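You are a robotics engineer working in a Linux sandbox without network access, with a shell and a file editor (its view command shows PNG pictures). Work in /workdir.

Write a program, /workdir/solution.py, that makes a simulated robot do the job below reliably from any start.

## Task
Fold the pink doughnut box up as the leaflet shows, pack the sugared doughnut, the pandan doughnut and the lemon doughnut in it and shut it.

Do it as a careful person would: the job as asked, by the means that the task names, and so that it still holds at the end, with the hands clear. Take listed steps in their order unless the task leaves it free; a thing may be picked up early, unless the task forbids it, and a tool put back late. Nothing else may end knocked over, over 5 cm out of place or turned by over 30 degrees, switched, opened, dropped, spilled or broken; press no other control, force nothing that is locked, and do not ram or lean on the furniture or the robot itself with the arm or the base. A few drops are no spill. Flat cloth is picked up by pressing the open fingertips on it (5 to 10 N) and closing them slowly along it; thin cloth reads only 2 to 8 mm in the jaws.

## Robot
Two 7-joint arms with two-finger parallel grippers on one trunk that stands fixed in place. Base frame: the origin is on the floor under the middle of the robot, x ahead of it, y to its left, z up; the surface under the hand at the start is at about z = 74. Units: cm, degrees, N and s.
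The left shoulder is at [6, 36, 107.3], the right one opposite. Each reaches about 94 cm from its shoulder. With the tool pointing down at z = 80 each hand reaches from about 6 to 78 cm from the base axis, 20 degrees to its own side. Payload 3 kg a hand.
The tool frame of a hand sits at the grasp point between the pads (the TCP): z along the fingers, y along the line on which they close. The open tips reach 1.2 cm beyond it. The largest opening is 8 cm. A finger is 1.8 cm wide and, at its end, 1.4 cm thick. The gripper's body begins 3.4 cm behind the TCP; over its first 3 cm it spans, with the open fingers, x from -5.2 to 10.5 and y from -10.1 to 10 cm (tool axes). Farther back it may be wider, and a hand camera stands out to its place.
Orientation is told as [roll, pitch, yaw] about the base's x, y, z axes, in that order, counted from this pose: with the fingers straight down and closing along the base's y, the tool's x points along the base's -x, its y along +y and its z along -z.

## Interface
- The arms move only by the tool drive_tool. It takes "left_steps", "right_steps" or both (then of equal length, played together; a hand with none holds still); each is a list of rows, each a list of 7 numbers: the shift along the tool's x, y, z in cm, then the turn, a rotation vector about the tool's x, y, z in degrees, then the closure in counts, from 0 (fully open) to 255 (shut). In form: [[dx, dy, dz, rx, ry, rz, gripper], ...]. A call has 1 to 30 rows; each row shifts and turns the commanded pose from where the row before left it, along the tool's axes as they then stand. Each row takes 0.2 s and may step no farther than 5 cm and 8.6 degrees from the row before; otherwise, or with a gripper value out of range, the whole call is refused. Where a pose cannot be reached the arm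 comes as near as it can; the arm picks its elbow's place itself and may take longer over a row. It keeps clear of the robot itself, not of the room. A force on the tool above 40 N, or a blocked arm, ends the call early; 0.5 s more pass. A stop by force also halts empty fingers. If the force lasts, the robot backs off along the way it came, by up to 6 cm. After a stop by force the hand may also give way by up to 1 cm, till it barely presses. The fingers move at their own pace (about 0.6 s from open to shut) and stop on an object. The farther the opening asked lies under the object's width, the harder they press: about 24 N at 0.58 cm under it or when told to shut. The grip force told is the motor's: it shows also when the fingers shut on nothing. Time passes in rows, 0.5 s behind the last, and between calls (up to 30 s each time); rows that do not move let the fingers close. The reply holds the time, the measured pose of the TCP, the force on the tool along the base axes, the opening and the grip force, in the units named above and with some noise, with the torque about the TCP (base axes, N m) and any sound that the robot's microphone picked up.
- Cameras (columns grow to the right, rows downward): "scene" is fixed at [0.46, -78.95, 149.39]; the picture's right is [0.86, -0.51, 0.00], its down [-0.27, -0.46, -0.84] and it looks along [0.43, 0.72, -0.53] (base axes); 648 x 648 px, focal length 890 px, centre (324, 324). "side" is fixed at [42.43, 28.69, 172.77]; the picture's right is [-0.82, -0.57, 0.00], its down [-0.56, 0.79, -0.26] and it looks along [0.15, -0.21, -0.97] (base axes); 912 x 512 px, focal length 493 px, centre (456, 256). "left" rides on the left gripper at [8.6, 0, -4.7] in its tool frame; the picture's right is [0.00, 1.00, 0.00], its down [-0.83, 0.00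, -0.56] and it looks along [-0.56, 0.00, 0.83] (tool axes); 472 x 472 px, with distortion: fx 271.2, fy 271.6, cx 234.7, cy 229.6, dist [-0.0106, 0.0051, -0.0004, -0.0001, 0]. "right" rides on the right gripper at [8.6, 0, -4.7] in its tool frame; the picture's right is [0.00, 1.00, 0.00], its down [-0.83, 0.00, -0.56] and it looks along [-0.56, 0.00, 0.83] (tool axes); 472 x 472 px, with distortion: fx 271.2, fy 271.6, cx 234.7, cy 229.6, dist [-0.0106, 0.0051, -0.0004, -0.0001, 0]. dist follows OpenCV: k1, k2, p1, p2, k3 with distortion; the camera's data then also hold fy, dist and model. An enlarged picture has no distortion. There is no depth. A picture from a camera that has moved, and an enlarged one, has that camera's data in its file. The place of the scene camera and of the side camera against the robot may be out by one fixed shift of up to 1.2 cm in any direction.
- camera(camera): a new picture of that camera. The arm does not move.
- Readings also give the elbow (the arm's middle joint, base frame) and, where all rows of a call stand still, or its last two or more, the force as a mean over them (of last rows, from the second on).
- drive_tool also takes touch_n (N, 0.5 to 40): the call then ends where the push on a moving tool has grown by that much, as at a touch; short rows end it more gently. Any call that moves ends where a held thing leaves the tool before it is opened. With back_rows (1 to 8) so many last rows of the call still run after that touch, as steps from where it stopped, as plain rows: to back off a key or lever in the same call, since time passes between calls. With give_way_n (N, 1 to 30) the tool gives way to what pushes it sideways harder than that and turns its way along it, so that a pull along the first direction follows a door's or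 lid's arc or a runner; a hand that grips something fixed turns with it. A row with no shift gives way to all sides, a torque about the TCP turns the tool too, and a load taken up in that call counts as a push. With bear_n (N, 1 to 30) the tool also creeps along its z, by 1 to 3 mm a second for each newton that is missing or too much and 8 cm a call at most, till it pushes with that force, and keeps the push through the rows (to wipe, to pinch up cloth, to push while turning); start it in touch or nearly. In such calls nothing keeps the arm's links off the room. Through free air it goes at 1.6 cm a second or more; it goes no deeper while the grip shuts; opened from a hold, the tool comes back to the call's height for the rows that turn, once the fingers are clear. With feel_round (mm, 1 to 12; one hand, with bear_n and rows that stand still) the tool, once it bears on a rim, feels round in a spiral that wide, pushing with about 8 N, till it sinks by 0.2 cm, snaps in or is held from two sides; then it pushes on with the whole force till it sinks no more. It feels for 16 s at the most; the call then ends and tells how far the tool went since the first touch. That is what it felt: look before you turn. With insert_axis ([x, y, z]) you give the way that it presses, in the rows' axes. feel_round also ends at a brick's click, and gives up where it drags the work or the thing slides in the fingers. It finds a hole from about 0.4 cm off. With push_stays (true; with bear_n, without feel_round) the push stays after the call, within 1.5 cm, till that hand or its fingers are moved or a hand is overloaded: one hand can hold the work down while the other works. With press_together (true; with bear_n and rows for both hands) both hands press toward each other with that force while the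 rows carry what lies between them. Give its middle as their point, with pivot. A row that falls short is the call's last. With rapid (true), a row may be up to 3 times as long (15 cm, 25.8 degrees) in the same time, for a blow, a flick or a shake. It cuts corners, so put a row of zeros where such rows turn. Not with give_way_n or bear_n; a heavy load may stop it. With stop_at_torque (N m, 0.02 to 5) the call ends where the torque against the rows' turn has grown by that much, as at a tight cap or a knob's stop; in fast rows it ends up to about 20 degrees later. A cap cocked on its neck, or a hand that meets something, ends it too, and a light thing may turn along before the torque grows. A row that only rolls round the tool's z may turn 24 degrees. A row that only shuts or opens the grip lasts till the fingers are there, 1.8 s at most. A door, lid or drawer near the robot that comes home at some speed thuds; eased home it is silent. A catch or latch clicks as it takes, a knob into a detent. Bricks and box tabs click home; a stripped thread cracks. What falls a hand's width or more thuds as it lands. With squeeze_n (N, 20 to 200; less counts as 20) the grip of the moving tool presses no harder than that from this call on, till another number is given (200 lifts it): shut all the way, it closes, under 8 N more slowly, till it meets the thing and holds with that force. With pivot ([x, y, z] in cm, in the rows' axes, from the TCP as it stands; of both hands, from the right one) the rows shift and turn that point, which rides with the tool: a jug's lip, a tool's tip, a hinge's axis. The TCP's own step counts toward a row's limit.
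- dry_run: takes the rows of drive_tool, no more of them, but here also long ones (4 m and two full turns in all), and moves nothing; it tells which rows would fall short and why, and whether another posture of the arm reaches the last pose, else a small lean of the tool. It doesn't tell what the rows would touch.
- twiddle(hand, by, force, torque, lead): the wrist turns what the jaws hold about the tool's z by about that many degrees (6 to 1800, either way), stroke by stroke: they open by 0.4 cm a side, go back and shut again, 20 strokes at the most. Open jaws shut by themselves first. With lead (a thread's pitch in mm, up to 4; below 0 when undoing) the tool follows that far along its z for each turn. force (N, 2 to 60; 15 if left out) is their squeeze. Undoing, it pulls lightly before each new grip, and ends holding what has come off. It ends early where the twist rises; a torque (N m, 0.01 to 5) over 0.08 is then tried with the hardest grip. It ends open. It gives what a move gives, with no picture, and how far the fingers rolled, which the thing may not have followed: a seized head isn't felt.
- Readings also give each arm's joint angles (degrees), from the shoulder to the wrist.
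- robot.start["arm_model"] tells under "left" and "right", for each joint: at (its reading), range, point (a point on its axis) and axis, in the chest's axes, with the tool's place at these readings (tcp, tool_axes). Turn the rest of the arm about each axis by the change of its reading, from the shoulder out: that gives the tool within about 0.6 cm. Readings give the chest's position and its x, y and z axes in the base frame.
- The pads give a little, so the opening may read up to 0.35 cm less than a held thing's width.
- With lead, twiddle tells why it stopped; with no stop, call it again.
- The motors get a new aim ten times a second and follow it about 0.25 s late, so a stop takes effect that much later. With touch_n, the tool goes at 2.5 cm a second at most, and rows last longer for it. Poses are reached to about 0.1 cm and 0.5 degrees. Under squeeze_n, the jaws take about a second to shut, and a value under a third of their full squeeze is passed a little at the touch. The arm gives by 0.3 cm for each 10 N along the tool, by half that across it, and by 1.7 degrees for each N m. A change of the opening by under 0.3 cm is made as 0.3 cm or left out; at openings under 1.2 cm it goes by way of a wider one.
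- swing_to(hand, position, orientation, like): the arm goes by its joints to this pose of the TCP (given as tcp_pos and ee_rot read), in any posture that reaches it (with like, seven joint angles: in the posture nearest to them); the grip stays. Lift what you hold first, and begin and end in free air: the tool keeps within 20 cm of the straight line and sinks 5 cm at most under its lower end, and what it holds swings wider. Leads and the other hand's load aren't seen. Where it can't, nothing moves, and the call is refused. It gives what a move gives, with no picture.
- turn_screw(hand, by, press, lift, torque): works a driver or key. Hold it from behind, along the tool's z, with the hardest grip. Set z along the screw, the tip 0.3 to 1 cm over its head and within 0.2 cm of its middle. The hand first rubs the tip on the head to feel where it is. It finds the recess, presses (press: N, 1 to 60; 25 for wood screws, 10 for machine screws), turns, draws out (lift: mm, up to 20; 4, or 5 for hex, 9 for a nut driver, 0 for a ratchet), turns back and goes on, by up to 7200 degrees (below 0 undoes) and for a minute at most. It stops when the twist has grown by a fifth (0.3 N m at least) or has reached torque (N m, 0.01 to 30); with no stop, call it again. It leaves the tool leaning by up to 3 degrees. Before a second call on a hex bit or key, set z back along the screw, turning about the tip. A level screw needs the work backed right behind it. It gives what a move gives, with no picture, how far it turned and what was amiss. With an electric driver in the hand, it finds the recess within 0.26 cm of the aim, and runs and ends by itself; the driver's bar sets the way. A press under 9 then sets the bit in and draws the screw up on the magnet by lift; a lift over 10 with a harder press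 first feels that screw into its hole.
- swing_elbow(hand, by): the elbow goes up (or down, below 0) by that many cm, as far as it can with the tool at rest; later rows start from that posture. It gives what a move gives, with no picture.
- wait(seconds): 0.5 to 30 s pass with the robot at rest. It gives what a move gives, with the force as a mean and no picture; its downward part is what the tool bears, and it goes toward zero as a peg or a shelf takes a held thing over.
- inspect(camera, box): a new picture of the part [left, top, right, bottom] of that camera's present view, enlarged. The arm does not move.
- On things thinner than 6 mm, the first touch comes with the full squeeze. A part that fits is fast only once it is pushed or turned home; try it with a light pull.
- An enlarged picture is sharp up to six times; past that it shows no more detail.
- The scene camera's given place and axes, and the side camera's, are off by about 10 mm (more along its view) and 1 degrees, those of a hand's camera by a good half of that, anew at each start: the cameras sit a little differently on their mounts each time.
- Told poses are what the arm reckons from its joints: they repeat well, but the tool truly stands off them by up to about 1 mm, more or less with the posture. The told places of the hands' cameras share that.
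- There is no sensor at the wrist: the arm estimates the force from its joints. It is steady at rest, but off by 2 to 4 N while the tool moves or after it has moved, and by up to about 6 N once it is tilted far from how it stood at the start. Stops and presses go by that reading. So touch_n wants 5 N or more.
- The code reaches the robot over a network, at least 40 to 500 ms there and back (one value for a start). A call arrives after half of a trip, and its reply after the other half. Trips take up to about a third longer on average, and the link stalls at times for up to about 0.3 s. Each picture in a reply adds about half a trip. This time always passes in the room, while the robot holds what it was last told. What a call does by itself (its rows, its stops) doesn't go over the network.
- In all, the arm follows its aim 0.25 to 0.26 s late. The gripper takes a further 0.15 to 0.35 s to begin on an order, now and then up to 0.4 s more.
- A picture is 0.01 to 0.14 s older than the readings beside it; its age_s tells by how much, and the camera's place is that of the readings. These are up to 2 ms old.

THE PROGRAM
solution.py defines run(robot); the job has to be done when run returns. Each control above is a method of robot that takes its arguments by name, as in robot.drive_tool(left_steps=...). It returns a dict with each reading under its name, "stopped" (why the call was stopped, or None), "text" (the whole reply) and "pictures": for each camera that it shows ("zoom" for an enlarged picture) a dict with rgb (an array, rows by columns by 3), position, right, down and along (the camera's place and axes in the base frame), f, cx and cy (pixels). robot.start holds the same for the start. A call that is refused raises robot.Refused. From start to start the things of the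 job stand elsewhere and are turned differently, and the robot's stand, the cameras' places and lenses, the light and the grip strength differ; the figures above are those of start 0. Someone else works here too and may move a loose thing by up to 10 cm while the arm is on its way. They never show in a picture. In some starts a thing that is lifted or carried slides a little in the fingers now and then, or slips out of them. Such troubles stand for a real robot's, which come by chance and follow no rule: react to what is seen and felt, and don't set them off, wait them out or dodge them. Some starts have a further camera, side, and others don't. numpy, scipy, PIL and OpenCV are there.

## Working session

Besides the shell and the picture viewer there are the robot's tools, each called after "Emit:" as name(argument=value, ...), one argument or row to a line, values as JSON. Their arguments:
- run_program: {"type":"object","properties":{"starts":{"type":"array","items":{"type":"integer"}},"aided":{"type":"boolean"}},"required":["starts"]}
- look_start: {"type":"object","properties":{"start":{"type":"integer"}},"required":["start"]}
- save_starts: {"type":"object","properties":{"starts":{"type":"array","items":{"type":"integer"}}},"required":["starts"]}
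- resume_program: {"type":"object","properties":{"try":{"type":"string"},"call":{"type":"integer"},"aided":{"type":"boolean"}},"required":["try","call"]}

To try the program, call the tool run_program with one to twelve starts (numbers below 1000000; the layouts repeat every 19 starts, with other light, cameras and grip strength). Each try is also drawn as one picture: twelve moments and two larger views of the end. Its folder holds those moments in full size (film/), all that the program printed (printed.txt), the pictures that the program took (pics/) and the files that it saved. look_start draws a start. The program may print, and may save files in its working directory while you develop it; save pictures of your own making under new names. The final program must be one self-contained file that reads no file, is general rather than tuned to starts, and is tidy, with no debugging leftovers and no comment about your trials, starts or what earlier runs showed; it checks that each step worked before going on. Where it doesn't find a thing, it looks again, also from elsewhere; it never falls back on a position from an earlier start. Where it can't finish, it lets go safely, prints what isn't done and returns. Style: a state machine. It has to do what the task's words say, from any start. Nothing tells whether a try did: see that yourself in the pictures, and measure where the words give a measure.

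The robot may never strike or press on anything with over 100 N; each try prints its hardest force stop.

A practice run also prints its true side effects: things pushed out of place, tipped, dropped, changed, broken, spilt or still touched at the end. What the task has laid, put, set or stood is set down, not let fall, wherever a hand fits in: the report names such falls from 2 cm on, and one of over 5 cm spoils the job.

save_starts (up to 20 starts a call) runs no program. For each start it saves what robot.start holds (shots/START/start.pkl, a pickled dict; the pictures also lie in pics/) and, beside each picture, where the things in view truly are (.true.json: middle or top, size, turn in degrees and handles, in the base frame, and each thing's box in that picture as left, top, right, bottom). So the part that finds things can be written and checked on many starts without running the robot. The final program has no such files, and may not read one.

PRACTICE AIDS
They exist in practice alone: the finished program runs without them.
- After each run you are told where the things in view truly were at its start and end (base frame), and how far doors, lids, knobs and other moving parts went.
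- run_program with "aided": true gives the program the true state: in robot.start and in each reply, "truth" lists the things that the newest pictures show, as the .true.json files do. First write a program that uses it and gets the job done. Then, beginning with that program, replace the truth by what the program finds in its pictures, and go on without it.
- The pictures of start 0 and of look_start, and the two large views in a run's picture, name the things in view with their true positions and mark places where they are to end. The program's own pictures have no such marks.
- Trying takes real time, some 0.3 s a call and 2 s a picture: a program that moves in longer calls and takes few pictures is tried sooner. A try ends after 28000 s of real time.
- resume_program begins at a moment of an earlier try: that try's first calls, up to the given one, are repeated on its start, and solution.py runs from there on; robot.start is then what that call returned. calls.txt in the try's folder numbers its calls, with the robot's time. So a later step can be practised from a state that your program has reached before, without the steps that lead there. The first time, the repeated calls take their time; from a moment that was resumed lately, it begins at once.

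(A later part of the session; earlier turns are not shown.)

```bash
cd /workdir && cat src/job.py
```

```text
# ---------------------------------------------------------------- the job
# What has to stay off the serving board in each place: (half length, front, back) in the box's frame.
FLAT_ZONE = ((25.5, -7, 7), (16.5, -8, 29))
FLAP_ZONE = ((27.5, -8.5, 8.5),)
BOX_ZONE = ((15, -6, 12),)
ATTEMPTS = 5
Place = namedtuple('Place', 'x y z lean')    # for a doughnut in the box: where the TCP lets go, and how the hand leans
PLACES = (Place(0, 1.6, 3.85, 8), Place(-4.15, -1.9, 3.7, 0), Place(4.15, -1.9, 3.7, 0))


def clearance(box, zone, points):
    x, y, _ = box.local(points).T
    return min(np.hypot(np.maximum(abs(x) - half, 0), y - np.clip(y, front, back)).min() for half, front, back in zone)


def apart(a, b):
    """How far the card of a box moves between two frames."""
    return np.linalg.norm(a.o - b.o) + abs(wrap(a.yaw - b.yaw)) / 4


class Job:
    """The state machine. A state acts, looks at what came of it and names the next state, or raises Trouble."""

    def __init__(self, robot):
        self.robot, self.H = robot, Hands(robot)
        self.eyes = Eyes(robot, self.H)
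        self.grip, self.moving, self.failures = None, (), Counter()

    @property
    def box(self):
        return self.eyes.box

    def run(self, state=('survey',)):
        while state:
            try:
                if self.failures[state]:
                    self.recover()
                state = getattr(self, state[0])(*state[1:])
            except (Trouble, self.robot.Refused) as trouble:
                self.failures[state] += 1
                print(f'{" ".join(state)}: {trouble}')
                if self.failures[state] >= ATTEMPTS:
                    return self.give_up(state)
        print('The box is folded, packed and shut.')

    def recover(self):
        """Clears the hands away and sees how things stand, if need be from elsewhere."""
        self.withdraw()
        if self.box:
            try:
                self.eyes.look(*self.moving)
            except Trouble:
                self.overview(0)
                self.eyes.look(*self.moving)
                self.post(*SIDE)

    def give_up(self, state):
        try:
            self.withdraw()
        except (Trouble, self.robot.Refused) as trouble:
            print(f'The hands are not clear: {trouble}')
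        print(f'Not done: {" ".join(state)} and all that comes after it.')

    # ------------------------------------------------------------ hands to and from the box
    def lookout(self, hand):
        """High over that end of the box and a little in front of it, with the camera looking along it."""
        return End(Frame(self.box.o, -90), hand).pose([21, -np.clip(self.box.o[0] - 37, 0, 6), 35], -25, width=8)

    def overview(self, y):
        self.H.move({h: [Pose(np.array([33, 10 + y - 18 * SIDE[h], TABLE + 38]), DOWNWARD, 8)] for h in SIDE})

    def post(self, *hands):
        """Sends free hands up to their lookouts."""
        H = self.H
        H.move({h: [Pose(np.r_[H.aim[h].p[:2], max(H.aim[h].p[2], TABLE + 28)], H.aim[h].R), self.lookout(h)]
                for h in hands})
        for hand in hands:
            H.settle(hand)

    def let_go(self):
        H, hand, self.grip = self.H, self.grip[1], None
        H.go(hand, H.shifted(hand, 0, max(3.5, H.width(hand))))
        H.go(hand, H.shifted(hand, -7.5 * H.aim[hand].R[:, 2]))
        return hand

    def release(self):
        if self.grip:
            self.post(self.let_go())

    def withdraw(self):
        """Takes both hands away from wherever they are; one that is hemmed in gets a second turn."""
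        H, waiting = self.H, sorted(SIDE, key=lambda h: bool(self.grip) and h == self.grip[1])
        self.grip = None
        for hand in waiting:
            pinching = .1 < H.width(hand) < 2 and H.reply[hand + '_grip_force'] > 5
            if self.box and H.aim[hand].p[2] < TABLE + 27:
                with suppress(Trouble):
                    H.go(hand, H.shifted(hand, 0, 3.5 if pinching else None))
                    H.go(hand, H.shifted(hand, -8 * H.aim[hand].R[:, 2]), step=2)
        for hand in 2 * waiting if self.box else ():
            with suppress(Trouble):
                out = H.aim[hand].p[:2] - [0, 6 * SIDE[hand]] - SHOULDER[hand]
                spot = SHOULDER[hand] + unit(out) * np.clip(np.linalg.norm(out), 35, 70)
                H.go(hand, Pose(np.r_[spot, max(H.aim[hand].p[2], TABLE + 28)], H.aim[hand].R), self.lookout(hand))
                H.settle(hand)
                waiting = [h for h in waiting if h != hand]
            if not waiting:
                break

    def approach(self, hand, way):
        """Brings a hand near along way(box), and again if the box has been moved in the meantime."""
        for _ in range(4):
            box, (high, *lower) = self.box, way(self.box)
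            self.H.go(hand, high)
            self.H.settle(hand)
            self.H.go(hand, *lower)
            self.eyes.look()
            if apart(box, self.box) < 1.2:
                return
            self.post(hand)
        raise Trouble('the box does not stay in its place')

    def hold(self, kind, hand):
        """Has the other hand hold the box, in one of four ways, for work at this hand's end."""
        H, holder = self.H, OTHER[hand]
        if self.grip != (kind, holder):
            self.release()
            if kind == 'rim':
                self.approach(holder, lambda box: [rim_press(End(box, hand), z) for z in (16, 3)])
                H.press(holder, rim_press(End(self.box, hand)), 22)
            elif kind == 'side':
                self.approach(holder, lambda box: [side_grip(End(box, hand), *yz, 4.5) for yz in ((-10, 19), (-6, 5))])
                pinch_side(H, End(self.box, hand))
            else:
                y = -11 if self.eyes.angles['back'] > 30 else -7.5
                self.approach(holder, lambda box: [front_grip(End(box, hand), kind == 'front', *yz, 7)
                                                   for yz in ((y, 22), (y, 12), (-7.5, 6))])
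                pinch_front(H, End(self.box, hand), kind == 'front')
                self.eyes.angles['front'] = 90
            self.grip = kind, holder
            self.eyes.look()
        return End(self.box, hand)

    def tow(self, x, y, yaw, zone):
        """Tows the box by its front wall to the first place left of (x, y) that it can reach clear of the board."""
        self.release()
        self.find_doughnuts()
        start, doughnuts = self.box, list(self.eyes.doughnuts.values())
        needed = min(7.7, clearance(start, zone, doughnuts) - .2)
        yaw = start.yaw + wrap(yaw - start.yaw)
        for y in np.arange(y, y + 30, .5):
            goal, turn = Frame([x, y, TABLE], yaw), Frame([min(x, start.o[0]), y, TABLE], start.yaw)
            passed = [Frame(a.o + k * (b.o - a.o), a.yaw + k * (b.yaw - a.yaw))
                      for a, b in ((start, turn), (turn, goal)) for k in np.linspace(0, 1, 15)]
            if clearance(goal, zone, doughnuts) > 7.7 and all(clearance(f, zone, doughnuts) > needed for f in passed):
                break
        if apart(start, goal) > 3:
            cramped = min(np.hypot(*(f.world([5, -8, 0])[:2] - SHOULDER['left'])) for f in (start, goal)) < 29
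            idle = 'left' if cramped else 'right'
            aside, grips = self.lookout(idle), [f.world([5, -8, 0])[1] * SIDE[idle] for f in (start, turn, goal)]
            aside.p[1] = SIDE[idle] * (min(grips) - 20)
            self.H.go(idle, aside)
            E = self.hold('tow', idle)
            self.H.go(E.other, *[front_grip(End(f, E.hand), False) for f in (turn, goal)], step=1.5, turn=5)
            self.eyes.box = goal
            self.release()
            self.eyes.look()
            if apart(self.box, goal) > 3:
                raise Trouble('the box has not come along')

    def verify(self, least, **expected):
        """Looks at the panels that were just folded."""
        self.eyes.expect(**expected)
        self.eyes.look(*expected)
        for panel in expected:
            if self.eyes.angles[panel] < least:
                raise Trouble(f'the panel "{panel}" stands at {self.eyes.angles[panel]:.0f} degrees')

    # ------------------------------------------------------------ doughnuts
    def hover(self, x, y, height):
        H = self.H
        H.go('right', raised(H.aim['right'], max(0, TABLE + 26 - H.aim['right'].p[2])),
             Pose(np.array([np.clip(x, 36, 62), min(y, 18), TABLE + height]), DOWNWARD, 7.5))
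        H.settle('right')

    def find_doughnuts(self):
        """Looks over the table on the right till all three doughnuts are in one picture."""
        first = np.mean(list(self.eyes.doughnuts.values()) or [[50, -12, 0]], axis=0)[:2] - [10, 0]
        for x, y in (first, (33, -8), (46, -20), (46, 0), (33, -26), (56, -12)):
            self.hover(x, min(y, self.H.aim['left'].p[1] - 32), 36)
            if self.eyes.find_doughnuts():
                return self.post('right')
        raise Trouble('the three doughnuts are not to be seen')

    def seek(self, name):
        """Looks for a doughnut from over its last place, then from farther round."""
        last, box = self.eyes.doughnuts[name][:2], self.box.o[:2]
        for x, y in (last - [8, 0], box - [6, 8], box - [8, 22], last - [14, 12], last - [-2, 12], box - [16, 0]):
            self.hover(x, y, 28)
            if any(self.eyes.find_doughnut(name, hand) for hand in ('right', 'left')):
                return
        raise Trouble(f'the {name} doughnut is nowhere to be seen')

    def free_place(self):
        """The first place in the box that no doughnut lies on."""
        inside = [self.box.local(p) for name, p in self.eyes.doughnuts.items() if self.eyes.packed(name)]
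        return max(PLACES, key=lambda place: min([4.6] + [np.hypot(*(p[:2] - place[:2])) for p in inside]))

    def grip_bearing(self, name):
        """The hand's turn that keeps its fingers off the other doughnuts and its body off the box."""
        spot, others = self.eyes.doughnuts[name], [p for n, p in self.eyes.doughnuts.items() if n != name]

        def room(turn):
            across = np.outer([-1, 1], [-sin(turn), cos(turn), 0])
            fingers = min(np.hypot(*(spot + 4.5 * a - p)[:2]) for a in across for p in others) - 3.4
            return min(.5, fingers, clearance(self.box, ((11, -6, 12),), spot + 10 * across) - 3)
        return max((0, 20, -20, 40, -40, 60, -60, 80), key=room) - 90

    def take(self, name, lean):
        H, eyes = self.H, self.eyes

        def over(height):
            return Frame(eyes.doughnuts[name], bearing).pose([0, 0, height], -90, lean)
        for height in (12, 6):
            for _ in range(3):
                spot, bearing = eyes.doughnuts[name], self.grip_bearing(name)
                H.go('right', over(height))
                if not eyes.find_doughnut(name, 'right'):
                    raise Trouble(f'the {name} doughnut is no longer in its place')
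                if np.linalg.norm(eyes.doughnuts[name] - spot) < 2:
                    break
        H.go('right', over(4), over(.8), step=2)
        grip_doughnut(H, over(.8))
        H.go('right', over(5), step=1.5)

    def put(self, name, place):
        H, eyes = self.H, self.eyes
        x, y, z, lean = place

        def over(y, z, width=None, x=x):
            return self.box.pose([x, y, z], -90, lean, width=width)

        def carry(*poses, step):
            H.go('right', *poses, step=step)
            if not holds_doughnut(H):
                raise Trouble(f'the {name} doughnut has slipped out of the fingers')
        carry(over(-4, 7.5, x=23), step=2.5)
        eyes.look()
        carry(over(-4, 11.5, x=22), over(-4, 11.5), step=2.5)
        eyes.look()
        front = min(y, -.5)
        H.go('right', over(front, 11), over(front, z + 2), over(min(y, .5), z + .5), over(y, z), step=1)
        H.go('right', *[over(y, z, 5.8)] * 3)
        eyes.doughnuts[name] = self.box.world([x, y, 1.35])
        H.go('right', over(min(y, .5), z + 1), over(front, z + 4), over(front, 14, 7.5), step=2)
        H.go('right', self.box.pose([x + 6, -4, 26], -90, width=8))
        if not eyes.find_doughnut(name, 'left') or not eyes.packed(name):
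            raise Trouble(f'the {name} doughnut is not in the box')

    # ------------------------------------------------------------ the states
    def survey(self):
        H, eyes = self.H, self.eyes
        for y in (0, 14, -14):
            self.overview(y)
            views = eyes.views()
            if eyes.find_blank(views):
                break
        else:
            raise Trouble('the flat box is nowhere to be seen')
        middle = Frame(self.box.world([0, 5, 0]), -90)
        H.move({h: [End(middle, h).pose([16, -8, 25], -45)] for h in SIDE})
        views += eyes.views()
        self.post(*SIDE)
        views += eyes.views()
        if len(views) < 5 or not eyes.find_blank(views):
            raise Trouble('the pictures of the flat box do not agree')
        self.find_doughnuts()
        eyes.far = free_depth(views, eyes.state(), eyes.doughnuts.values())
        return 'raise_front',

    def at_front(self, on_base):
        """One hand presses on the blank, on its base or behind it, while the other comes round to the front wall.
        Gives that hand, the wall's hinge and the way that the hand came."""
        hand = 'right' if np.hypot(*(self.box.world([0, -20, 0])[:2] - SHOULDER['right'])) < 78 else 'left'
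        k = SIDE[hand]
        turn = np.clip(90 - k * (self.box.yaw + 90), 45, 90)
        spot = (0, 2.3 + 4.7 * sin(turn), 90 + k * turn) if on_base else (-4 * k, 9.5, 90 + 45 * k)
        self.approach(OTHER[hand], lambda box: [presser(box, *spot, z) for z in (20, 4)])
        self.H.press(OTHER[hand], presser(self.box, *spot), 24)
        hinge = self.box.child(3 * k, -5.65, -90)
        aside = Frame(self.box.world([0, -14, 0]), np.clip(self.box.yaw, -120, -60))
        way = [Pose(aside.world(p), hinge.pose([0, 0, 0], 0).R, 0) for p in ([24 * k, 2, 22], [14 * k, -2, 11])]
        self.H.go(hand, *way)
        return hand, hinge, way

    def raise_front(self):
        self.moving = 'front',
        if self.eyes.angles['front'] < 12:
            hand, hinge, way = self.at_front(on_base=True)
            lift_front(self.H, hand, hinge)
            self.H.go(hand, *way[::-1])
            self.post(*SIDE)
            self.verify(12, front=25)
        return 'front_wall',

    def front_wall(self):
        hand, hinge, way = self.at_front(on_base=False)
        crease_front(self.H, hand, hinge, int(np.clip(self.eyes.angles['front'] - 5, 15, 60)))
        self.H.go(hand, *way[::-1])
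        self.post(*SIDE)
        self.verify(80, front=87)
        return 'turn_blank',

    def turn_blank(self):
        self.tow(np.clip(self.eyes.far - 41, 37, 52), 16, -45, FLAT_ZONE)
        return 'back_wall',

    def back_wall(self):
        H, self.moving = self.H, ('back', 'lid')
        self.approach('right', lambda box: [presser(box, 20, 0, 0, z) for z in (22, 4)])
        H.press('right', presser(self.box, 20, 0, 0), 20)
        fold_back(H, self.box, self.eyes.angles['back'])
        self.post(*SIDE)
        self.eyes.expect(lid=4, tuck=0, **{f'{hand} {panel}': angle for hand in SIDE
                                           for panel, angle in (('front ear', -3), ('back ear', -10), ('wing', 0))})
        self.verify(76, back=86)
        return 'square_blank',

    def square_blank(self):
        self.tow(np.clip(self.eyes.far - 25, 47, 51), 20, -90, FLAP_ZONE)
        return 'ears', 'right'

    def ears(self, hand):
        self.moving = hand + ' front ear', hand + ' back ear'
        E, angles = self.hold('front', hand), self.eyes.angles
        if angles[hand + ' front ear'] < 65:
            fold_front_ear(self.H, E)
        if angles[hand + ' back ear'] < 65:
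            fold_back_ear(self.H, E)
        self.post(hand)
        self.verify(65, **{hand + ' front ear': 88, hand + ' back ear': 85})
        return ('ears', 'left') if hand == 'right' else ('raise_flap', 'left')

    def raise_flap(self, hand):
        self.moving = hand + ' outer',
        if self.eyes.angles[hand + ' outer'] < 22:
            lift_flap(self.H, self.hold('front', hand))
            self.post(hand)
            self.verify(22, **{hand + ' outer': 35})
        return 'side_wall', hand

    def side_wall(self, hand):
        H, E, angles = self.H, self.hold('front', hand), self.eyes.angles
        outer, top, inner = (f'{hand} {panel}' for panel in ('outer', 'top', 'inner'))
        heard, rolled = H.heard, angles[top] + angles[inner] > 45
        self.moving = (outer,) if rolled else (outer, top, inner)
        if rolled:
            stand_rolled_flap(H, E, angles[outer])
        else:
            if hand == 'right' and angles['lid'] > -4:
                tip_lid(H, E, angles['lid'])
                angles['lid'] = -8
            stand_flap(H, E)
        if hand == 'left':
            self.let_go()
            prop_back(H, E, angles['back'], angles['lid'])
        if not rolled:
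            roll_flap(H, E)
        self.eyes.lock(**{top: 90, inner: 90})
        self.moving = outer,
        for _ in range(3):
            work_wall(H, E, CLAMP)
            if not self.grip:
                leave_back(H, E)
                pinch_front(H, E, True)
                self.grip = 'front', E.other
            if H.width(hand) < 1.3:
                push_home(H, E)
            if H.heard == heard:
                work_wall(H, E, EASE)
            if H.heard > heard:
                break
        leave_wall(H, E) if H.heard > heard else unroll_flap(H, E)
        self.post(hand)
        if H.heard > heard:
            angles.update(front=90, back=90)
        self.verify(78, **{outer: 90})
        if H.heard == heard and self.failures['side_wall', hand] < 2:
            raise Trouble('the tabs have not clicked into their slots')
        self.eyes.lock(front=90, back=90, **{outer: 90, hand + ' front ear': 90, hand + ' back ear': 90})
        return ('raise_flap', 'right') if hand == 'left' else ('bring_near',)

    def bring_near(self):
        if self.box.o[1] > 24:
            self.tow(np.clip(self.eyes.far - 25, 47, 50), 20, -90, BOX_ZONE)
        return 'wing', 'right'

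    def wing(self, hand):
        self.moving = hand + ' wing',
        fold_wing(self.H, self.hold('front' if hand == 'right' else 'side', hand), self.eyes.angles['lid'])
        self.post(hand)
        self.verify(84, **{hand + ' wing': 92})
        return ('wing', 'left') if hand == 'right' else ('tuck',)

    def tuck(self):
        angles, self.moving = self.eyes.angles, ('lid', 'tuck')
        fold_tuck(self.H, self.hold('side', 'left'), angles['lid'], angles['tuck'])
        self.post('left')
        angles.update(lid=-38, tuck=77)
        self.release()
        self.eyes.look('lid', 'tuck')
        if angles['tuck'] < 62 or angles['lid'] > -24:
            raise Trouble('the tuck flap is not creased or the lid is not wide open')
        return 'pack', DOUGHNUTS[0]

    def pack(self, name):
        self.seek(name)
        if not self.eyes.packed(name):
            place = self.free_place()
            self.take(name, place.lean)
            self.put(name, place)
        return ('shut',) if name == DOUGHNUTS[-1] else ('pack', DOUGHNUTS[DOUGHNUTS.index(name) + 1])

    def shut(self):
        self.post('right')
        self.eyes.look('lid', 'tuck')
        angles = self.eyes.angles
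        shut_lid(self.H, self.hold('rim', 'left'), angles['lid'], angles['tuck'])
        self.post('left')
        self.eyes.expect(lid=90, tuck=90)
        self.release()
        self.H.wait(20)
        self.verify(80, lid=90)


def run(robot):
    Job(robot).run()
```

```bash
cd /workdir && cat src/eyes.py; cat src/dev.py src/exp.py; cat build.sh w lg
```

```text
# ---------------------------------------------------------------- the box's panels
TABLE, HALF = 74., .125    # the table's height and half the card's thickness


def panels():
    """name: (parent, a point on the hinge, the hinge's axis, outline), all in the flat blank."""
    def strip(x0, x1, y0, y1):
        return [(x0, y0), (x1, y0), (x1, y1), (x0, y1)]
    ear = [(10.5, 11.95), (13.3, 11.75), (15.75, 10.35), (15.75, 6.4), (15.35, 6), (10.5, 6)]
    wing = [(9.7, 22.45), (15.3, 20.45), (15.3, 17.05), (13.3, 14.4), (12.3, 13.4), (10.7, 12.55), (9.7, 12.4)]
    tuck = [(9.27, 23.11), (9.27, 26.6), (8.57, 28.3), (6.87, 29)]
    found = {'base': (None, (0, 0), (1, 0), strip(-10.82, 10.82, -5.65, 5.65)),
             'front': ('base', (0, -5.65), (-1, 0), strip(-10.5, 10.5, -5.65, -12.15)),
             'back': ('base', (0, 5.65), (1, 0), strip(-10.5, 10.5, 5.65, 12.16)),
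             'lid': ('back', (0, 12.16), (1, 0), strip(-9.7, 9.7, 12.16, 23.11)),
             'tuck': ('lid', (0, 23.11), (1, 0), tuck + [(-x, y) for x, y in tuck[::-1]])}
    for hand, k in SIDE.items():
        for name, parent, outline in (('front ear', 'front', [(x, -y) for x, y in ear]), ('back ear', 'back', ear),
                                      ('wing', 'lid', wing), ('outer', 'base', strip(10.82, 17.34, -5.8, 5.8)),
                                      ('top', hand + ' outer', strip(17.34, 18, -5.4, 5.4)),
                                      ('inner', hand + ' top', [(18, -5.4), (24.4, -5.1), (24.4, 5.1), (18, 5.4)])):
            found[f'{hand} {name}'] = parent, (k * outline[0][0], 0), (0, -k), [(k * x, y) for x, y in outline]
    return found


PANELS = panels()
OWNER = np.array([i for i, panel in enumerate(PANELS.values()) for _ in panel[3]])
CORNERS = np.array([(x, y, HALF) for panel in PANELS.values() for x, y in panel[3]])
OUTLINES = {name: np.flatnonzero(OWNER == i) for i, name in enumerate(PANELS)}
NEXT = np.concatenate([np.roll(outline, -1) for outline in OUTLINES.values()])


def shape(state):
    """The corners of all panels and their normals in the base frame. A state holds x, y, yaw and the panels' angles."""
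    placed = {None: (cv2.Rodrigues(UP * np.radians(state['yaw']))[0], np.array([state['x'], state['y'], TABLE]))}
    for name, (parent, point, axis, _) in PANELS.items():
        R, origin = placed[parent]
        turn = R @ cv2.Rodrigues(np.radians(state[name]) * np.array([*axis, 0.]))[0]
        placed[name] = turn, origin + (R - turn) @ [*point, HALF]
    R, origin = (np.array([placed[name][i] for name in PANELS])[OWNER] for i in (0, 1))
    return np.einsum('nij,nj->ni', R, CORNERS) + origin, R[:, :, 2]


# ---------------------------------------------------------------- pictures
def blurred(image, sigma):
    return cv2.GaussianBlur(image.astype(np.float32), (0, 0), sigma)


def sample(image, uv):
    """The picture's values at these places, and 0 outside it."""
    rows = uv.astype(np.float32).reshape(len(uv), -1, 2)
    return cv2.remap(image, rows, None, cv2.INTER_LINEAR).reshape(uv.shape[:-1] + image.shape[2:])


class View:
    """A picture from a hand's camera, sorted by colour. Colours are taken against the table's own green."""

    def __init__(self, hand, picture):
        self.hand, self.error = hand, np.zeros(6)
        self.place, self.axes = np.array(picture['position']), np.array([picture[k] for k in ('right', 'down', 'along')])
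        self.K = np.array([[picture['f'], 0, picture['cx']], [0, picture.get('fy', picture['f']), picture['cy']], [0, 0, 1]])
        self.rgb = blurred(cv2.undistort(picture['rgb'], self.K, np.array(picture.get('dist', np.zeros(5)))), .7) + 4
        red, green, blue = np.log(self.rgb).transpose(2, 0, 1)
        red, blue, light = red - green, blue - green, self.rgb.max(2) / np.percentile(self.rgb.max(2), 70)
        greenest = (light > .4) & (red < np.percentile(red[light > .4], 30))
        self.red, self.blue = red - np.median(red[greenest]), blue - np.median(blue[greenest])
        self.table = ((np.hypot(self.red, self.blue) < .075) & (light > .25)).astype(np.float32)
        self.pink = ((abs(self.red - .56) < .34) & (self.blue > .03 + .06 * self.red) & (light > .15)).astype(np.float32)
        self.worth = cv2.resize(1.25 * self.pink - .75 * self.table - .25, None, None, .5, .5, cv2.INTER_AREA)
        closed = cv2.morphologyEx(self.red, cv2.MORPH_CLOSE, np.ones((7, 7)))
        self.cut = blurred(np.clip(closed - self.red - .04, 0, .2) * cv2.morphologyEx(self.pink, cv2.MORPH_CLOSE, np.ones((7, 7))), 1)
        self.rim, self.outward = self.find_rim()

    def find_rim(self):
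        """The points where pink card borders on the table, and the directions out of the card there."""
        border = self.pink - cv2.erode(self.pink, np.array([[0, 1, 0], [1, 1, 1], [0, 1, 0]], np.uint8))
        points = np.argwhere(border)[::2, ::-1].astype(float)
        if not len(points):
            return points, points
        outward = -sample(np.dstack(np.gradient(blurred(self.pink, 1.5))[::-1]), points)
        outward /= np.linalg.norm(outward, axis=1, keepdims=True) + 1e-6
        across = points[:, None] + np.arange(-2, 4.1, .5)[:, None] * outward[:, None]
        excess = sample(self.rgb[..., 1] * np.expm1(self.red), across)
        good = (sample(self.pink, across[:, 0]) > .9) & (sample(self.table, across[:, -1]) > .9)
        inside = np.clip(excess[good] / excess[good, :4].mean(1, keepdims=True), 0, 1).sum(1) / 2 - 2.25
        return points[good] + inside[:, None] * outward[good], outward[good]

    def camera(self):
        """Its place and axes, corrected for the way it sits on its mount."""
        return self.place + self.error[:3] @ self.axes, cv2.Rodrigues(np.radians(self.error[3:]))[0] @ self.axes

    def project(self, points):
        place, axes = self.camera()
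        seen = (points - place) @ axes.T @ self.K.T
        return seen[..., :2] / np.maximum(seen[..., 2:], 1)

    def ground(self, uv, z=TABLE):
        place, axes = self.camera()
        rays = np.c_[uv, np.ones(len(uv))] @ np.linalg.inv(self.K).T @ axes
        return place + rays * (z - place[2]) / np.minimum(rays[:, 2:], -.05)

    def outline(self, corners, normals):
        """Where the corners of those faces show that are turned to the camera."""
        facing = np.sign(np.sum(normals * (self.place - corners), axis=1, keepdims=True))
        return self.project(corners + HALF * facing * normals)

    def cover(self, uv, shrink=1):
        mask, fixed = np.zeros([n // shrink for n in self.pink.shape], np.uint8), (16 * ((uv + .5) / shrink - .5)).astype(np.int32)
        for outline in OUTLINES.values():
            cv2.fillPoly(mask, [fixed[outline]], 1, shift=4)
        return mask

    def match(self, uv, within):
        """Pairs the points of the rim with the nearest edges on the outside of the drawn box."""
        along = uv[NEXT] - uv
        length = np.linalg.norm(along, axis=1) + 1e-6
        part = np.clip(np.sum((self.rim[:, None] - uv) * along, axis=2) / length ** 2, 0, 1)
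        foot = uv + part[..., None] * along
        covered = sample(self.cover(uv), foot + 2.5 * self.outward[:, None])
        gap = np.linalg.norm(self.rim[:, None] - foot, axis=2)
        gap[(covered > 0) | (abs(self.outward @ along.T) > .5 * length) | (length < 3)] = np.inf
        near = gap.min(1) < within
        return self.rim[near], gap.argmin(1)[near]


# ---------------------------------------------------------------- fitting the panels to pictures
PLACE = ('x', 'y', 'yaw')


def overlap(views, state):
    """Pink inside the drawn box counts for a state, table inside it against."""
    solid = shape(state)
    return sum(cv2.mean(v.worth * v.cover(v.outline(*solid), 2))[0] * v.worth.size for v in views)


def climb(views, state, step):
    """Shifts and turns the box in ever smaller steps for as long as it overlaps better."""
    best = overlap(views, state)
    while step > .3:
        tries = [{**state, key: state[key] + k * step * size} for key, size in zip(PLACE, (1, 1, 4)) for k in (-1, 1)]
        scores = [overlap(views, s) for s in tries]
        if max(scores) > best:
            best, state = max(scores), tries[np.argmax(scores)]
        else:
            step /= 2
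    return best, state


def search(views, state):
    """Tries the box in all turns on the two largest patches of pink card."""
    view = max(views, key=lambda v: len(v.rim))
    count, patches, _, middles = cv2.connectedComponentsWithStats(view.pink.astype(np.uint8))
    rims = np.bincount(sample(patches.astype(np.float32), np.round(view.rim - 2 * view.outward)).astype(int), minlength=count)
    starts = []
    for patch in np.argsort(-rims[1:])[:2] + 1:
        for yaw in range(-180, 180, 20):
            middle = shape({**state, 'x': 0, 'y': 0, 'yaw': yaw})[0].mean(0)
            x, y, _ = view.ground(middles[patch][None], middle[2])[0] - middle
            starts.append({**state, 'x': x, 'y': y, 'yaw': yaw})
    starts.sort(key=lambda s: -overlap(views, s))
    return max((climb(views, s, 4) for s in [state] + starts[:10]), key=lambda tried: tried[0])[1]


def scan(views, state, panel):
    """The panel's angle that best explains the pink areas and the sharp cut edges in the pictures."""
    edges, parts = OUTLINES[panel][:-1], np.linspace(.05, .95, 10)[:, None, None]

    def score(angle):
        trial = {**state, panel: angle}
        solid = shape(trial)
        length = np.linalg.norm(solid[0][NEXT[edges]] - solid[0][edges], axis=1)
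        points = solid[0][edges] + parts * (solid[0][NEXT[edges]] - solid[0][edges])
        sharp = sum(sample(v.cut, v.project(points)).mean(0) @ length for v in views)
        return overlap(views, trial) + 40 * sharp - .15 * abs(angle - state[panel])
    return max(np.arange({'lid': -63, 'front': 0, 'back': 0}.get(panel, -12), 112, 3.), key=score)


def refine(views, state, slack, errors, reach=12):
    """Least squares between rims and edges. slack tells how far each value of the state is free to go;
    errors are those of the cameras, which are adjusted too where slack names their hand."""
    keys, hands = [k for k in slack if k in state], [h for h in SIDE if h in slack]
    scale = np.r_[[slack[k] for k in keys], np.repeat([slack[h] for h in hands], 6)]
    first, x = np.array([state[k] for k in keys]), np.zeros(len(scale))

    def outlines(x):
        state.update(zip(keys, first + (x * scale)[:len(keys)]))
        errors.update(zip(hands, (x * scale)[len(keys):].reshape(-1, 6)))
        solid = shape(state)
        for view in views:
            view.error = errors[view.hand]
        return [view.outline(*solid) for view in views]

    def misses(x):
        found = []
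        for uv, (points, edges) in zip(outlines(x), pairs):
            (u, v), (du, dv) = (points - uv[edges]).T, (uv[NEXT[edges]] - uv[edges]).T
            found.append((u * dv - v * du) / np.hypot(du, dv))
        return np.concatenate(found)
    for within in np.r_[np.geomspace(reach, 2.5, 6), 2.5]:
        pairs = [view.match(uv, within) for view, uv in zip(views, outlines(x))]
        miss = misses(x)
        slope = np.array([(misses(x + 1e-3 * step) - miss) / 1e-3 for step in np.eye(len(x))])
        weighted = slope / (1 + (3 * miss / within) ** 2) / 2
        x = x - np.linalg.solve(weighted @ slope.T + np.eye(len(x)), weighted @ miss + x)
    return sum(len(view.match(uv, 1.5)[0]) for view, uv in zip(views, outlines(x))) / sum(len(view.rim) for view in views)


# ---------------------------------------------------------------- doughnuts and free table
DOUGHNUTS = ('sugared', 'pandan', 'lemon')
Ring = namedtuple('Ring', 'p pale')


def level_grid(x, y, z):
    return np.stack(np.broadcast_arrays(x[:, None], y, z), -1)


def find_rings(view):
    """Doughnuts show as dark holes in evenly lit rings of dough. They lie on the board, on the table or in the box."""
    grid, near = level_grid(np.arange(15, 90, .12), np.arange(-60, 60, .12), TABLE + 2.6), np.arange(-14, 15) * .12
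    hole = np.interp(np.hypot(near[:, None], near), [.5, 1.3], [0, 1]).astype(np.float32)
    fit = np.pad(cv2.matchTemplate(np.log(sample(view.rgb[..., 0], view.project(grid)) + 4), hole, cv2.TM_CCOEFF_NORMED), 14)
    peaks = (fit > .77) & (fit == cv2.dilate(fit, np.ones((31, 31))))
    circle, rings = np.array([[cos(a), sin(a), 0] for a in range(0, 360, 15)]), []
    for p in grid[peaks][np.argsort(-fit[peaks])]:
        middle, dough = view.project(p[None]), view.project(p + 1.7 * circle)
        red, blue = (np.median(sample(colour, dough)) for colour in (view.red, view.blue))
        dim, lit = np.percentile(np.log(sample(view.rgb[..., 0], dough) + 4), [12, 88])
        deep = dim - np.log(sample(view.rgb[..., 0], middle)[0] + 4) > .34
        steep = unit(view.place - p)[2] > cos(57)
        if deep and steep and red > .15 and blue < .02 and red + blue > .3 * (lit - dim) - .18:
            around = view.project(p + 3.6 * circle - UP)
            under = .25 if sample(view.pink, around).mean() > .4 else 0 if sample(view.table, around).mean() > .7 else 1.2
            rings.append(Ring(view.ground(middle, TABLE + under + 1.7)[0] - .6 * UP, blue > -.17))
    return rings


def free_depth(views, state, doughnuts):
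    """How far ahead the table is free in the strip where the box is worked on."""
    x = np.arange(50, 95, .5)
    grid = level_grid(x, np.arange(5, 48, .5), TABLE)
    free = sum(sample(v.table + cv2.dilate(v.cover(v.outline(*shape(state))), np.ones((15, 15))), v.project(grid)) for v in views) > .5
    free |= np.min([np.linalg.norm(grid - p, axis=2) for p in doughnuts], axis=0) < 11
    taken = cv2.morphologyEx(np.uint8(~free), cv2.MORPH_OPEN, np.ones((7, 7))).any(1)
    return x[np.argmax(taken)] if taken.any() else x[-1]


class Eyes:
    """What the hands' cameras know of the box and the doughnuts."""

    def __init__(self, robot, H):
        self.robot, self.H, self.errors = robot, H, {hand: np.zeros(6) for hand in SIDE}
        self.box, self.angles, self.far, self.doughnuts = None, dict.fromkeys(PANELS, 0.), None, {}
        self.loose = set()    # the panels that neither lie on the table nor are held by others

    def view(self, hand):
        view = View(hand, self.robot.camera(camera=hand)['pictures'][hand])
        view.error = self.errors[hand]
        return view

    def views(self):
        """Pictures of the box from the hands that are high enough to see it whole."""
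        views = [self.view(hand) for hand in SIDE if self.H.pose(hand).p[2] > TABLE + 20]
        return [view for view in views if len(view.rim) > 20]

    def state(self):
        box = self.box or Frame([0, 0, TABLE], 0)
        return {**self.angles, 'x': box.o[0], 'y': box.o[1], 'yaw': box.yaw}

    def accept(self, state):
        self.box = Frame([state['x'], state['y'], TABLE], wrap(state['yaw']))
        self.angles.update({name: state[name] for name in PANELS})

    def expect(self, **angles):
        self.angles.update(angles)
        self.loose.update(angles)

    def lock(self, **angles):
        self.angles.update(angles)
        self.loose.difference_update(angles)

    def find_blank(self, views):
        """Finds the flat blank anywhere in these pictures and, by its known shape, how the cameras sit."""
        if not views:
            return False
        state, errors = search(views, self.state()), {}
        found = refine(views, state, {'x': 3, 'y': 3, 'yaw': 10, 'left': .6, 'right': .6}, errors) > .75
        if found:
            self.errors = errors
            self.accept(state)
        return found

    def fit(self, views, state, unknown, reach):
        for panel in 2 * unknown:
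            state[panel] = scan(views, state, panel)
        slack = {'x': 2, 'y': 2, 'yaw': 8, **dict.fromkeys(sorted(self.loose), 4)}
        return refine(views, state, slack, self.errors, reach), state

    def guesses(self, views, unknown):
        """Fits that give up ever more of what was expected."""
        loose = [name for name in PANELS if name in self.loose]
        yield self.fit(views, self.state(), unknown, 6)
        yield self.fit(views, climb(views, self.state(), 2)[1], unknown, 10)
        yield self.fit(views, self.state(), loose, 6)
        found = search(views, self.state())
        yield self.fit(views, dict(found), unknown, 10)
        yield self.fit(views, found, loose, 10)

    def look(self, *unknown):
        """Finds the box again, and the angles of these panels."""
        self.loose.update(unknown)
        views, best, found = self.views(), .5, None
        for quality, state in self.guesses(views, unknown) if views else ():
            if quality > best + .03:
                best, found = quality, state
            if best > .8:
                break
        if not found:
            raise Trouble('the box is not to be seen as it should be')
        self.accept(found)

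    def find_doughnuts(self):
        """Finds all three in one picture: the sugared one is pale, the glazed ones follow it along the board."""
        rings = find_rings(self.view('right'))
        pale, glazed = [r.p for r in rings if r.pale][:1], [r.p for r in rings if not r.pale][:2]
        if len(pale + glazed) < 3:
            return False
        self.doughnuts = dict(zip(DOUGHNUTS, pale + sorted(glazed, key=lambda p: np.linalg.norm(p - pale[0]))))
        return True

    def find_doughnut(self, name, hand):
        """Finds it again: it is the nearest one of its kind that is not in another one's place."""
        others = [p for other, p in self.doughnuts.items() if other != name]
        places = [ring.p for ring in find_rings(self.view(hand)) if ring.pale == (name == DOUGHNUTS[0])
                  and min(np.linalg.norm(ring.p - p) for p in others) > 2.5]
        if places:
            self.doughnuts[name] = min(places, key=lambda p: np.linalg.norm(p - self.doughnuts[name]))
        return bool(places)

    def packed(self, name):
        return all(abs(self.box.local(self.doughnuts[name])) < [9, 4.5, 3])


# ---------------------------------------------------------------- development only
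import sys, pickle, time
np.set_printoptions(precision=2, suppress=True, linewidth=200)
LOG = open('log.txt', 'w')
_print = print
def log(*a): _print(*a, file=LOG, flush=True)
def print(*a): _print(*a); log('PRINT', *a)
def panel_name(n):
    return n.replace('pink doughnut box ', '').replace('lid wing', 'wing').replace('wall top', 'top').replace(' wall', '').replace(' flap', '')
def short(n): return n.replace('right ', 'R').replace('left ', 'L').replace(' ear', 'E')
ATTEMPTS = 3
class Late(Exception): pass
KNOWN = {}; SHOTS = []; JOB = []
def true_box(z=74.):
    t = KNOWN['pink doughnut box']
    return Frame([t['centre'][0], t['centre'][1], z], t['yaw'])
def true_angles(): return {panel_name(n): t['now'] for n, t in KNOWN.items() if 'now' in t}
class Spy:
    def __init__(s, r):
        s.r = r; s.start = r.start; s.Refused = r.Refused; s.n = 0; s.last = {}; s.note(r.start); s.t0 = time.time()
    def note(s, rep):
        for t in rep.get('truth', []): KNOWN[t['name']] = dict(t, call=s.n)
    def __getattr__(s, k):
        f = getattr(s.r, k)
        def g(*a, **kw):
            rep = f(*a, **kw); s.n += 1; s.note(rep)
            if rep.get('clock', 0) > 1900: raise Late
            names, fr = [], sys._getframe(1)
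            while fr and fr.f_code.co_name != 'run':
                if fr.f_code.co_name not in ('go', 'move', 'wait', 'views', 'carry', '<listcomp>'): names.append(fr.f_code.co_name)
                fr = fr.f_back
            tag = '/'.join(names[::-1][:3])
            if k == 'camera':
                SHOTS.append(dict(n=s.n, tag=tag, hand=kw['camera'], known={a: dict(b) for a, b in KNOWN.items()}, pose=tuple(JOB[0].H.pose(kw['camera']))[:2] if kw['camera'] in SIDE else None,
                                  cam={a: b for a, b in rep['pictures'][kw['camera']].items() if a != 'rgb'}))
                pickle.dump(SHOTS, open('shots.pkl', 'wb'))
            if k in ('drive_tool', 'wait', 'swing_to') and 'read' not in tag: s.state(rep, tag + '*' * (k == 'swing_to'), [h for h in SIDE if h + '_steps' in kw or kw.get('hand') == h])
            odd = [l for l in rep['text'].split('\n') if k != 'dry_run' and ('short' in l or 'sound' in l or 'heard' in l or 'microphone' in l or l.startswith('stopped'))]
            if odd: log('   !', s.n, ' '.join(odd)[:200])
            return rep
        return g
    def state(s, rep, tag, hands):
        f = lambda v, k: ','.join(f'{x:.{k}f}' for x in v)
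        F = JOB[0].box or Frame([0, 0, 0], 0); A = true_angles()
        ch = {n: a for n, a in A.items() if abs(a - s.last.get(n, 0)) >= 2}; s.last.update(ch)
        b = KNOWN.get('pink doughnut box')
        bs = f"box({f(F.local(b['centre']), 1)})y{wrap(b['yaw'] - F.yaw):.0f}" + (f"t{b['tilt']}" if b['tilt'] else '') + ('' if b['call'] == s.n else '?') if b else ''
        hs = ' '.join(f"{h[0].upper()}({f(F.local(rep[h + '_tcp_pos']), 2 if 'lift' in tag or 'feel' in tag else 1)})F({f(np.array(rep[h + '_wrist_force']) @ F.R, 0)})w{rep[h + '_grip_width']:.1f}J({f(rep[h + '_joint angles'], 0)})" for h in hands)
        log(f"{s.n} {tag} t{rep['clock']:.0f} {hs} {bs}", ' '.join(f'{short(n)}={a:.0f}' for n, a in sorted(ch.items())))
NET = False
_look, _refine, _find = Eyes.look, refine, Eyes.find_doughnut
QS = []
def refine(*a):
    q = _refine(*a); QS.append(round(q, 2)); return q
def look(s, *unknown):
    QS.clear(); before = s.state(), set(s.loose), dict(s.errors); failed = None
    try: _look(s, *unknown)
    except Trouble as t: failed = t
    SHOTS[-1].update(before=before, unknown=unknown); pickle.dump(SHOTS, open('shots.pkl', 'wb'))
    if not KNOWN:
        log('   look', s.box.o[:2], round(s.box.yaw, 1), QS, {short(n): round(s.angles[n]) for n in unknown})
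    else:
        T, A = true_box(), true_angles(); d = T.local(s.box.o)[:2]; dy = wrap(s.box.yaw - T.yaw)
        off = {n: a for n, a in A.items() if abs(a - s.angles[n]) > 9 and n in s.loose}
        net = NET and (failed or abs(d).max() > .8 or abs(dy) > 3 or any(abs(A.get(n, 0) - s.angles[n]) > 12 for n in unknown))
        log('   look', d, round(dy, 1), QS, *[f'{short(n)}={s.angles[n]:.0f}/{A.get(n, 0):.0f}' for n in {*unknown, *off}], 'NET' if net else '')
        if net: s.box = T; s.angles.update({n: a for n, a in A.items() if n in s.loose}); failed = None
    if failed: raise failed
def find_doughnut(s, name, hand):
    seen = _find(s, name, hand)
    log('   doughnut', name, seen, s.box.local(s.doughnuts[name]), s.doughnuts[name] - KNOWN[name + ' doughnut']['centre'] if KNOWN else ''); return seen
Eyes.look, Eyes.find_doughnut = look, find_doughnut
def run(robot):
    spy = Spy(robot); job = Job(spy); JOB.append(job)
    with suppress(Late): job.run(*START(job))
    log('real seconds', time.time() - spy.t0, 'cpu', time.process_time())
def START(job): return ()


def show(tag):
    A = true_angles()
    log('      ', tag, ' '.join(f'{n}={A.get(n, -99):.0f}' for n in ('back', 'lid', 'tuck')))
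def probe(job, name, widths):
    H, eyes = job.H, job.eyes
    job.seek(name)
    over = lambda h: Frame(eyes.doughnuts[name], bearing).pose([0, 0, h], -90, 0)
    bearing = job.grip_bearing(name)
    for h in (12, 6):
        H.go('right', over(h)); eyes.find_doughnut(name, 'right')
    H.go('right', over(4), over(.8), step=2)
    def read(tag):
        out = [(H.width('right'), H.reply['right_grip_force'])]
        for _ in range(4):
            H.wait(.5); out.append((H.width('right'), H.reply['right_grip_force']))
        log('PROBE', name, tag, 'w', *[f'{w:.2f}' for w, f in out], 'f', *[f for w, f in out], 'yaw', KNOWN[name + ' doughnut'].get('yaw'), bearing)
    for w in widths:
        H.go('right', over(.8)._replace(width=5.9)); H.go('right', *[over(.8)._replace(width=w)] * 3); read(w)
    H.go('right', over(5), step=1.5); read('up'); eyes.view('right')
    H.go('right', over(1), step=1.5); H.go('right', *[over(1)._replace(width=6.5)] * 3); H.go('right', over(8))
def START(job):
    job.survey()
    n = int(round(job.box.yaw / 10))
    if abs(wrap(job.box.yaw + 45)) < 20:
        job.back_wall()
    probe(job, 'sugared', (5.45, 5.35, 5.25, 5.15, 5.05))
    probe(job, 'pandan', (5.35, 5.15, 4.95))
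    probe(job, 'lemon', (5.25, 5.05, 4.85))
    return None,
#!/bin/bash
cd /workdir/src && cat "$@" > ../solution.py && python3 -m py_compile ../solution.py
#!/bin/bash
# w run first last [width] [J] : log lines of calls first..last
awk -v a=$2 -v b=$3 '{n=($1=="!")?$2:$1; if (n ~ /^[0-9]+$/) c=n+0; if (c>=a && c<=b) print}' /workdir/runs/$1/log.txt | sed -E "$([ -z "$5" ] && echo 's/J\([^)]*\)//g;') s/\(the readings are.*//; s/; the commanded pose.*//; s/^([0-9]+) [a-z_]+\/([a-z_]+\/)?/\1 /; s/ box\(-?0\.[0-2],-?0\.[0-2],0\.[12]\)y-?[01]\??//" | cut -c1-${4:-150}
#!/bin/bash
cut -c1-${1:-200} $(ls -d /workdir/runs/* | tail -1)/log.txt
```

```bash
cd /workdir && ls runs | tail -20; for r in 079_start155 079_start151; do echo == $r; grep -n "back_wall" runs/$r/log.txt | sed -E 's/J\([^)]*\)//g' | cut -c1-190 | head -60; done
```

```text
073_start129
074_start129
075_start129
076_start129
077_start129
078_start130
078_start131
078_start132
078_start133
078_start134
078_start135
078_start136
078_start137
078_start144
078_start145
078_start147
078_start148
079_start151
079_start155
079_start166
== 079_start155
7:14 START/back_wall/approach t19 R(19.7,0.0,23.9)F(-2,0,-1)w8.0 box(0.0,0.1,0.1)y-0 
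8:15 START/back_wall/approach t21 R(19.8,0.0,5.7)F(-1,0,-1)w8.0 box(0.0,0.1,0.1)y-0 
10:17 START/back_wall/press t22 R(19.9,-0.0,2.5)F(-0,0,-1)w8.0 box(0.0,0.2,0.1)y-0 
11:18 START/back_wall/press t24 R(19.8,0.1,1.8)F(-2,-3,10)w8.0 box(0.1,0.3,0.2)y-0 
12:19 START/back_wall/press t25 R(19.8,0.1,1.8)F(-2,-6,18)w8.0 box(0.1,0.3,0.2)y-0 
13:20 START/back_wall/fold_back t29 L(4.4,31.2,3.8)F(2,-2,-2)w0.0 box(0.1,0.3,0.2)y-0 
14:21 START/back_wall/fold_back t31 L(4.4,31.2,1.7)F(0,-3,0)w0.0 box(0.1,0.3,0.2)y-0 
15:22 START/back_wall/fold_back t32 L(4.4,31.2,1.2)F(-0,-4,1)w0.0 box(0.1,0.3,0.2)y-0 
16:23 START/back_wall/fold_back t33 L(4.4,31.2,1.3)F(0,-2,-3)w0.0 box(0.1,0.3,0.2)y-0 
17:24 START/back_wall/fold_back t35 L(4.3,30.7,1.3)F(1,-1,-3)w0.0 box(0.1,0.3,0.2)y-0 
18:25 START/back_wall/fold_back t36 L(4.4,30.3,1.2)F(1,1,-3)w0.0 box(0.1,0.3,0.2)y-0 
19:26 START/back_wall/fold_back t37 L(4.3,30.2,1.2)F(1,2,-3)w0.0 box(0.1,0.3,0.2)y-0 
20:27 START/back_wall/fold_back t38 L(4.3,30.2,1.3)F(-0,4,-4)w0.0 box(0.1,0.3,0.2)y-0 
21:28 START/back_wall/fold_back t39 L(4.3,30.1,1.3)F(-1,6,-4)w0.0 box(0.1,0.3,0.2)y-0 
22:29 START/back_wall/fold_back t42 L(4.7,30.1,1.8)F(-2,5,-1)w0.0 box(0.1,0.1,0.1)y1 
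23:30 START/back_wall/fold_back t45 L(4.5,27.6,10.4)F(2,3,-3)w0.0 box(0.1,-0.0,0.2)y1 lid=14 tuck=5
24:31 START/back_wall/fold_back t49 L(4.4,12.9,22.5)F(1,2,-5)w0.0 box(0.1,-0.0,0.2)y1 back=63
25:32 START/back_wall/fold_back t60  box(0.1,-0.0,0.2)y1 
26:33 START/back_wall/fold_back t63 L(4.5,26.8,11.8)F(-1,1,-3)w0.0 box(0.1,-0.0,0.2)y1 back=31 lid=4 tuck=1
27:34 START/back_wall/fold_back t65 L(0.0,32.5,5.7)F(-1,-0,-4)w0.0 box(0.2,0.1,0.2)y1 
28:35 START/back_wall/fold_back t72 L(-0.0,6.0,21.3)F(0,2,-3)w0.0 box(0.2,0.1,0.2)y1 back=85 lid=12
29:36 START/back_wall/fold_back t76 L(0.0,-8.6,14.1)F(1,1,-3)w0.0 box(0.2,0.1,0.2)y1 back=132
30:37 START/back_wall/fold_back t91  box(0.1,0.1,0.2)y1 
31:38 START/back_wall/fold_back t97 L(0.1,28.5,3.2)F(1,1,-2)w0.0 box(0.1,0.1,0.1)y1 back=76 lid=5
32:39 START/back_wall/fold_back t100 L(-0.0,10.3,5.0)F(2,-0,-5)w0.0 box(0.1,0.1,0.2)y1 
33:40 START/back_wall/fold_back t106 L(0.0,2.6,4.5)F(-3,8,13)w0.0 box(0.1,-0.0,0.1)y1 back=142 LbackE=-9 RbackE=-9
34:41 START/back_wall/fold_back t137  box(0.1,-0.0,0.1)y1 back=147 LbackE=-25 RbackE=-25
35:42 START/back_wall/fold_back t167  box(0.1,-0.0,0.1)y1 
36:43 START/back_wall/fold_back t173 L(-0.0,10.0,5.2)F(-0,-1,-3)w0.0 box(0.1,-0.0,0.1)y1 back=88 LbackE=-12 RbackE=-12
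37:44 START/back_wall/fold_back t176 L(0.1,19.5,30.7)F(-2,2,-4)w0.0 box(0.1,-0.0,0.2)y1 
38:45 START/back_wall/post t181 L(-20.7,7.0,34.9)F(1,-1,-3)w8.0 R(13.9,-16.7,34.9)F(-1,-1,-2)w8.0 box(0.1,-0.0,0.1)y1 
== 079_start151
7:14 START/back_wall/approach t18 R(19.8,0.0,23.9)F(0,0,1)w8.0 box(-0.0,-0.1,0.1)y1 
8:15 START/back_wall/approach t19 R(19.7,-0.0,5.8)F(-1,1,2)w8.0 box(-0.0,-0.1,0.1)y1 
10:17 START/back_wall/press t20 R(19.7,-0.1,2.6)F(-1,3,0)w8.0 box(0.1,-0.0,0.1)y1 
11:18 START/back_wall/press t22 R(19.7,-0.0,1.8)F(-2,-4,12)w8.0 box(0.1,0.0,0.2)y1 
12:19 START/back_wall/press t23 R(19.8,0.0,1.7)F(-2,-4,16)w8.0 box(0.1,0.0,0.2)y1 
13:20 START/back_wall/press t23 R(19.8,0.0,1.7)F(-2,-5,18)w8.0 box(0.1,0.0,0.2)y1 
14:21 START/back_wall/fold_back t27 L(4.2,31.4,3.8)F(1,0,0)w0.0 box(0.1,0.0,0.2)y1 
15:22 START/back_wall/fold_back t29 L(4.2,31.4,1.7)F(0,-1,3)w0.0 box(0.1,0.0,0.2)y1 
16:23 START/back_wall/fold_back t30 L(4.2,31.5,1.2)F(-1,-1,4)w0.0 box(0.1,0.0,0.2)y1 
17:24 START/back_wall/fold_back t31 L(4.2,31.4,1.3)F(0,0,-0)w0.0 box(0.0,0.1,0.2)y1 
18:25 START/back_wall/fold_back t33 L(4.2,31.0,1.3)F(-0,-0,-1)w0.0 box(0.0,0.1,0.2)y1 
19:26 START/back_wall/fold_back t35 L(4.2,30.6,1.2)F(2,2,2)w0.0 box(0.0,0.1,0.2)y1 
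20:27 START/back_wall/fold_back t35 L(4.2,30.5,1.2)F(2,2,1)w0.0 box(0.0,0.1,0.2)y1 
21:28 START/back_wall/fold_back t36 L(4.1,30.3,1.2)F(1,2,1)w0.0 box(0.0,0.1,0.2)y1 
22:29 START/back_wall/fold_back t37 L(4.2,30.2,1.2)F(1,4,1)w0.0 box(0.1,0.0,0.2)y1 
23:30 START/back_wall/fold_back t38 L(4.1,30.1,1.2)F(1,5,1)w0.0 box(0.1,0.0,0.2)y1 
24:31 START/back_wall/fold_back t40 L(4.5,30.1,1.6)F(-0,6,1)w0.0 box(0.1,-0.0,0.2)y1 
25:32 START/back_wall/fold_back t44 L(4.3,27.5,10.3)F(1,1,-2)w0.0 box(0.1,-0.4,0.2)y2 lid=14 tuck=5
26:33 START/back_wall/fold_back t46 L(4.4,12.6,21.8)F(2,-1,0)w0.0 box(0.1,-0.4,0.2)y2 back=48 lid=36
27:34 START/back_wall/fold_back t57  box(0.1,-0.4,0.2)y2 
28:35 START/back_wall/fold_back t60 L(4.4,26.6,11.5)F(-0,-3,0)w0.0 box(0.1,-0.3,0.2)y2 lid=18 tuck=1
29:36 START/back_wall/fold_back t61 L(0.3,31.4,23.3)F(-1,-3,-1)w0.0 box(0.1,-0.3,0.2)y2 back=22
```

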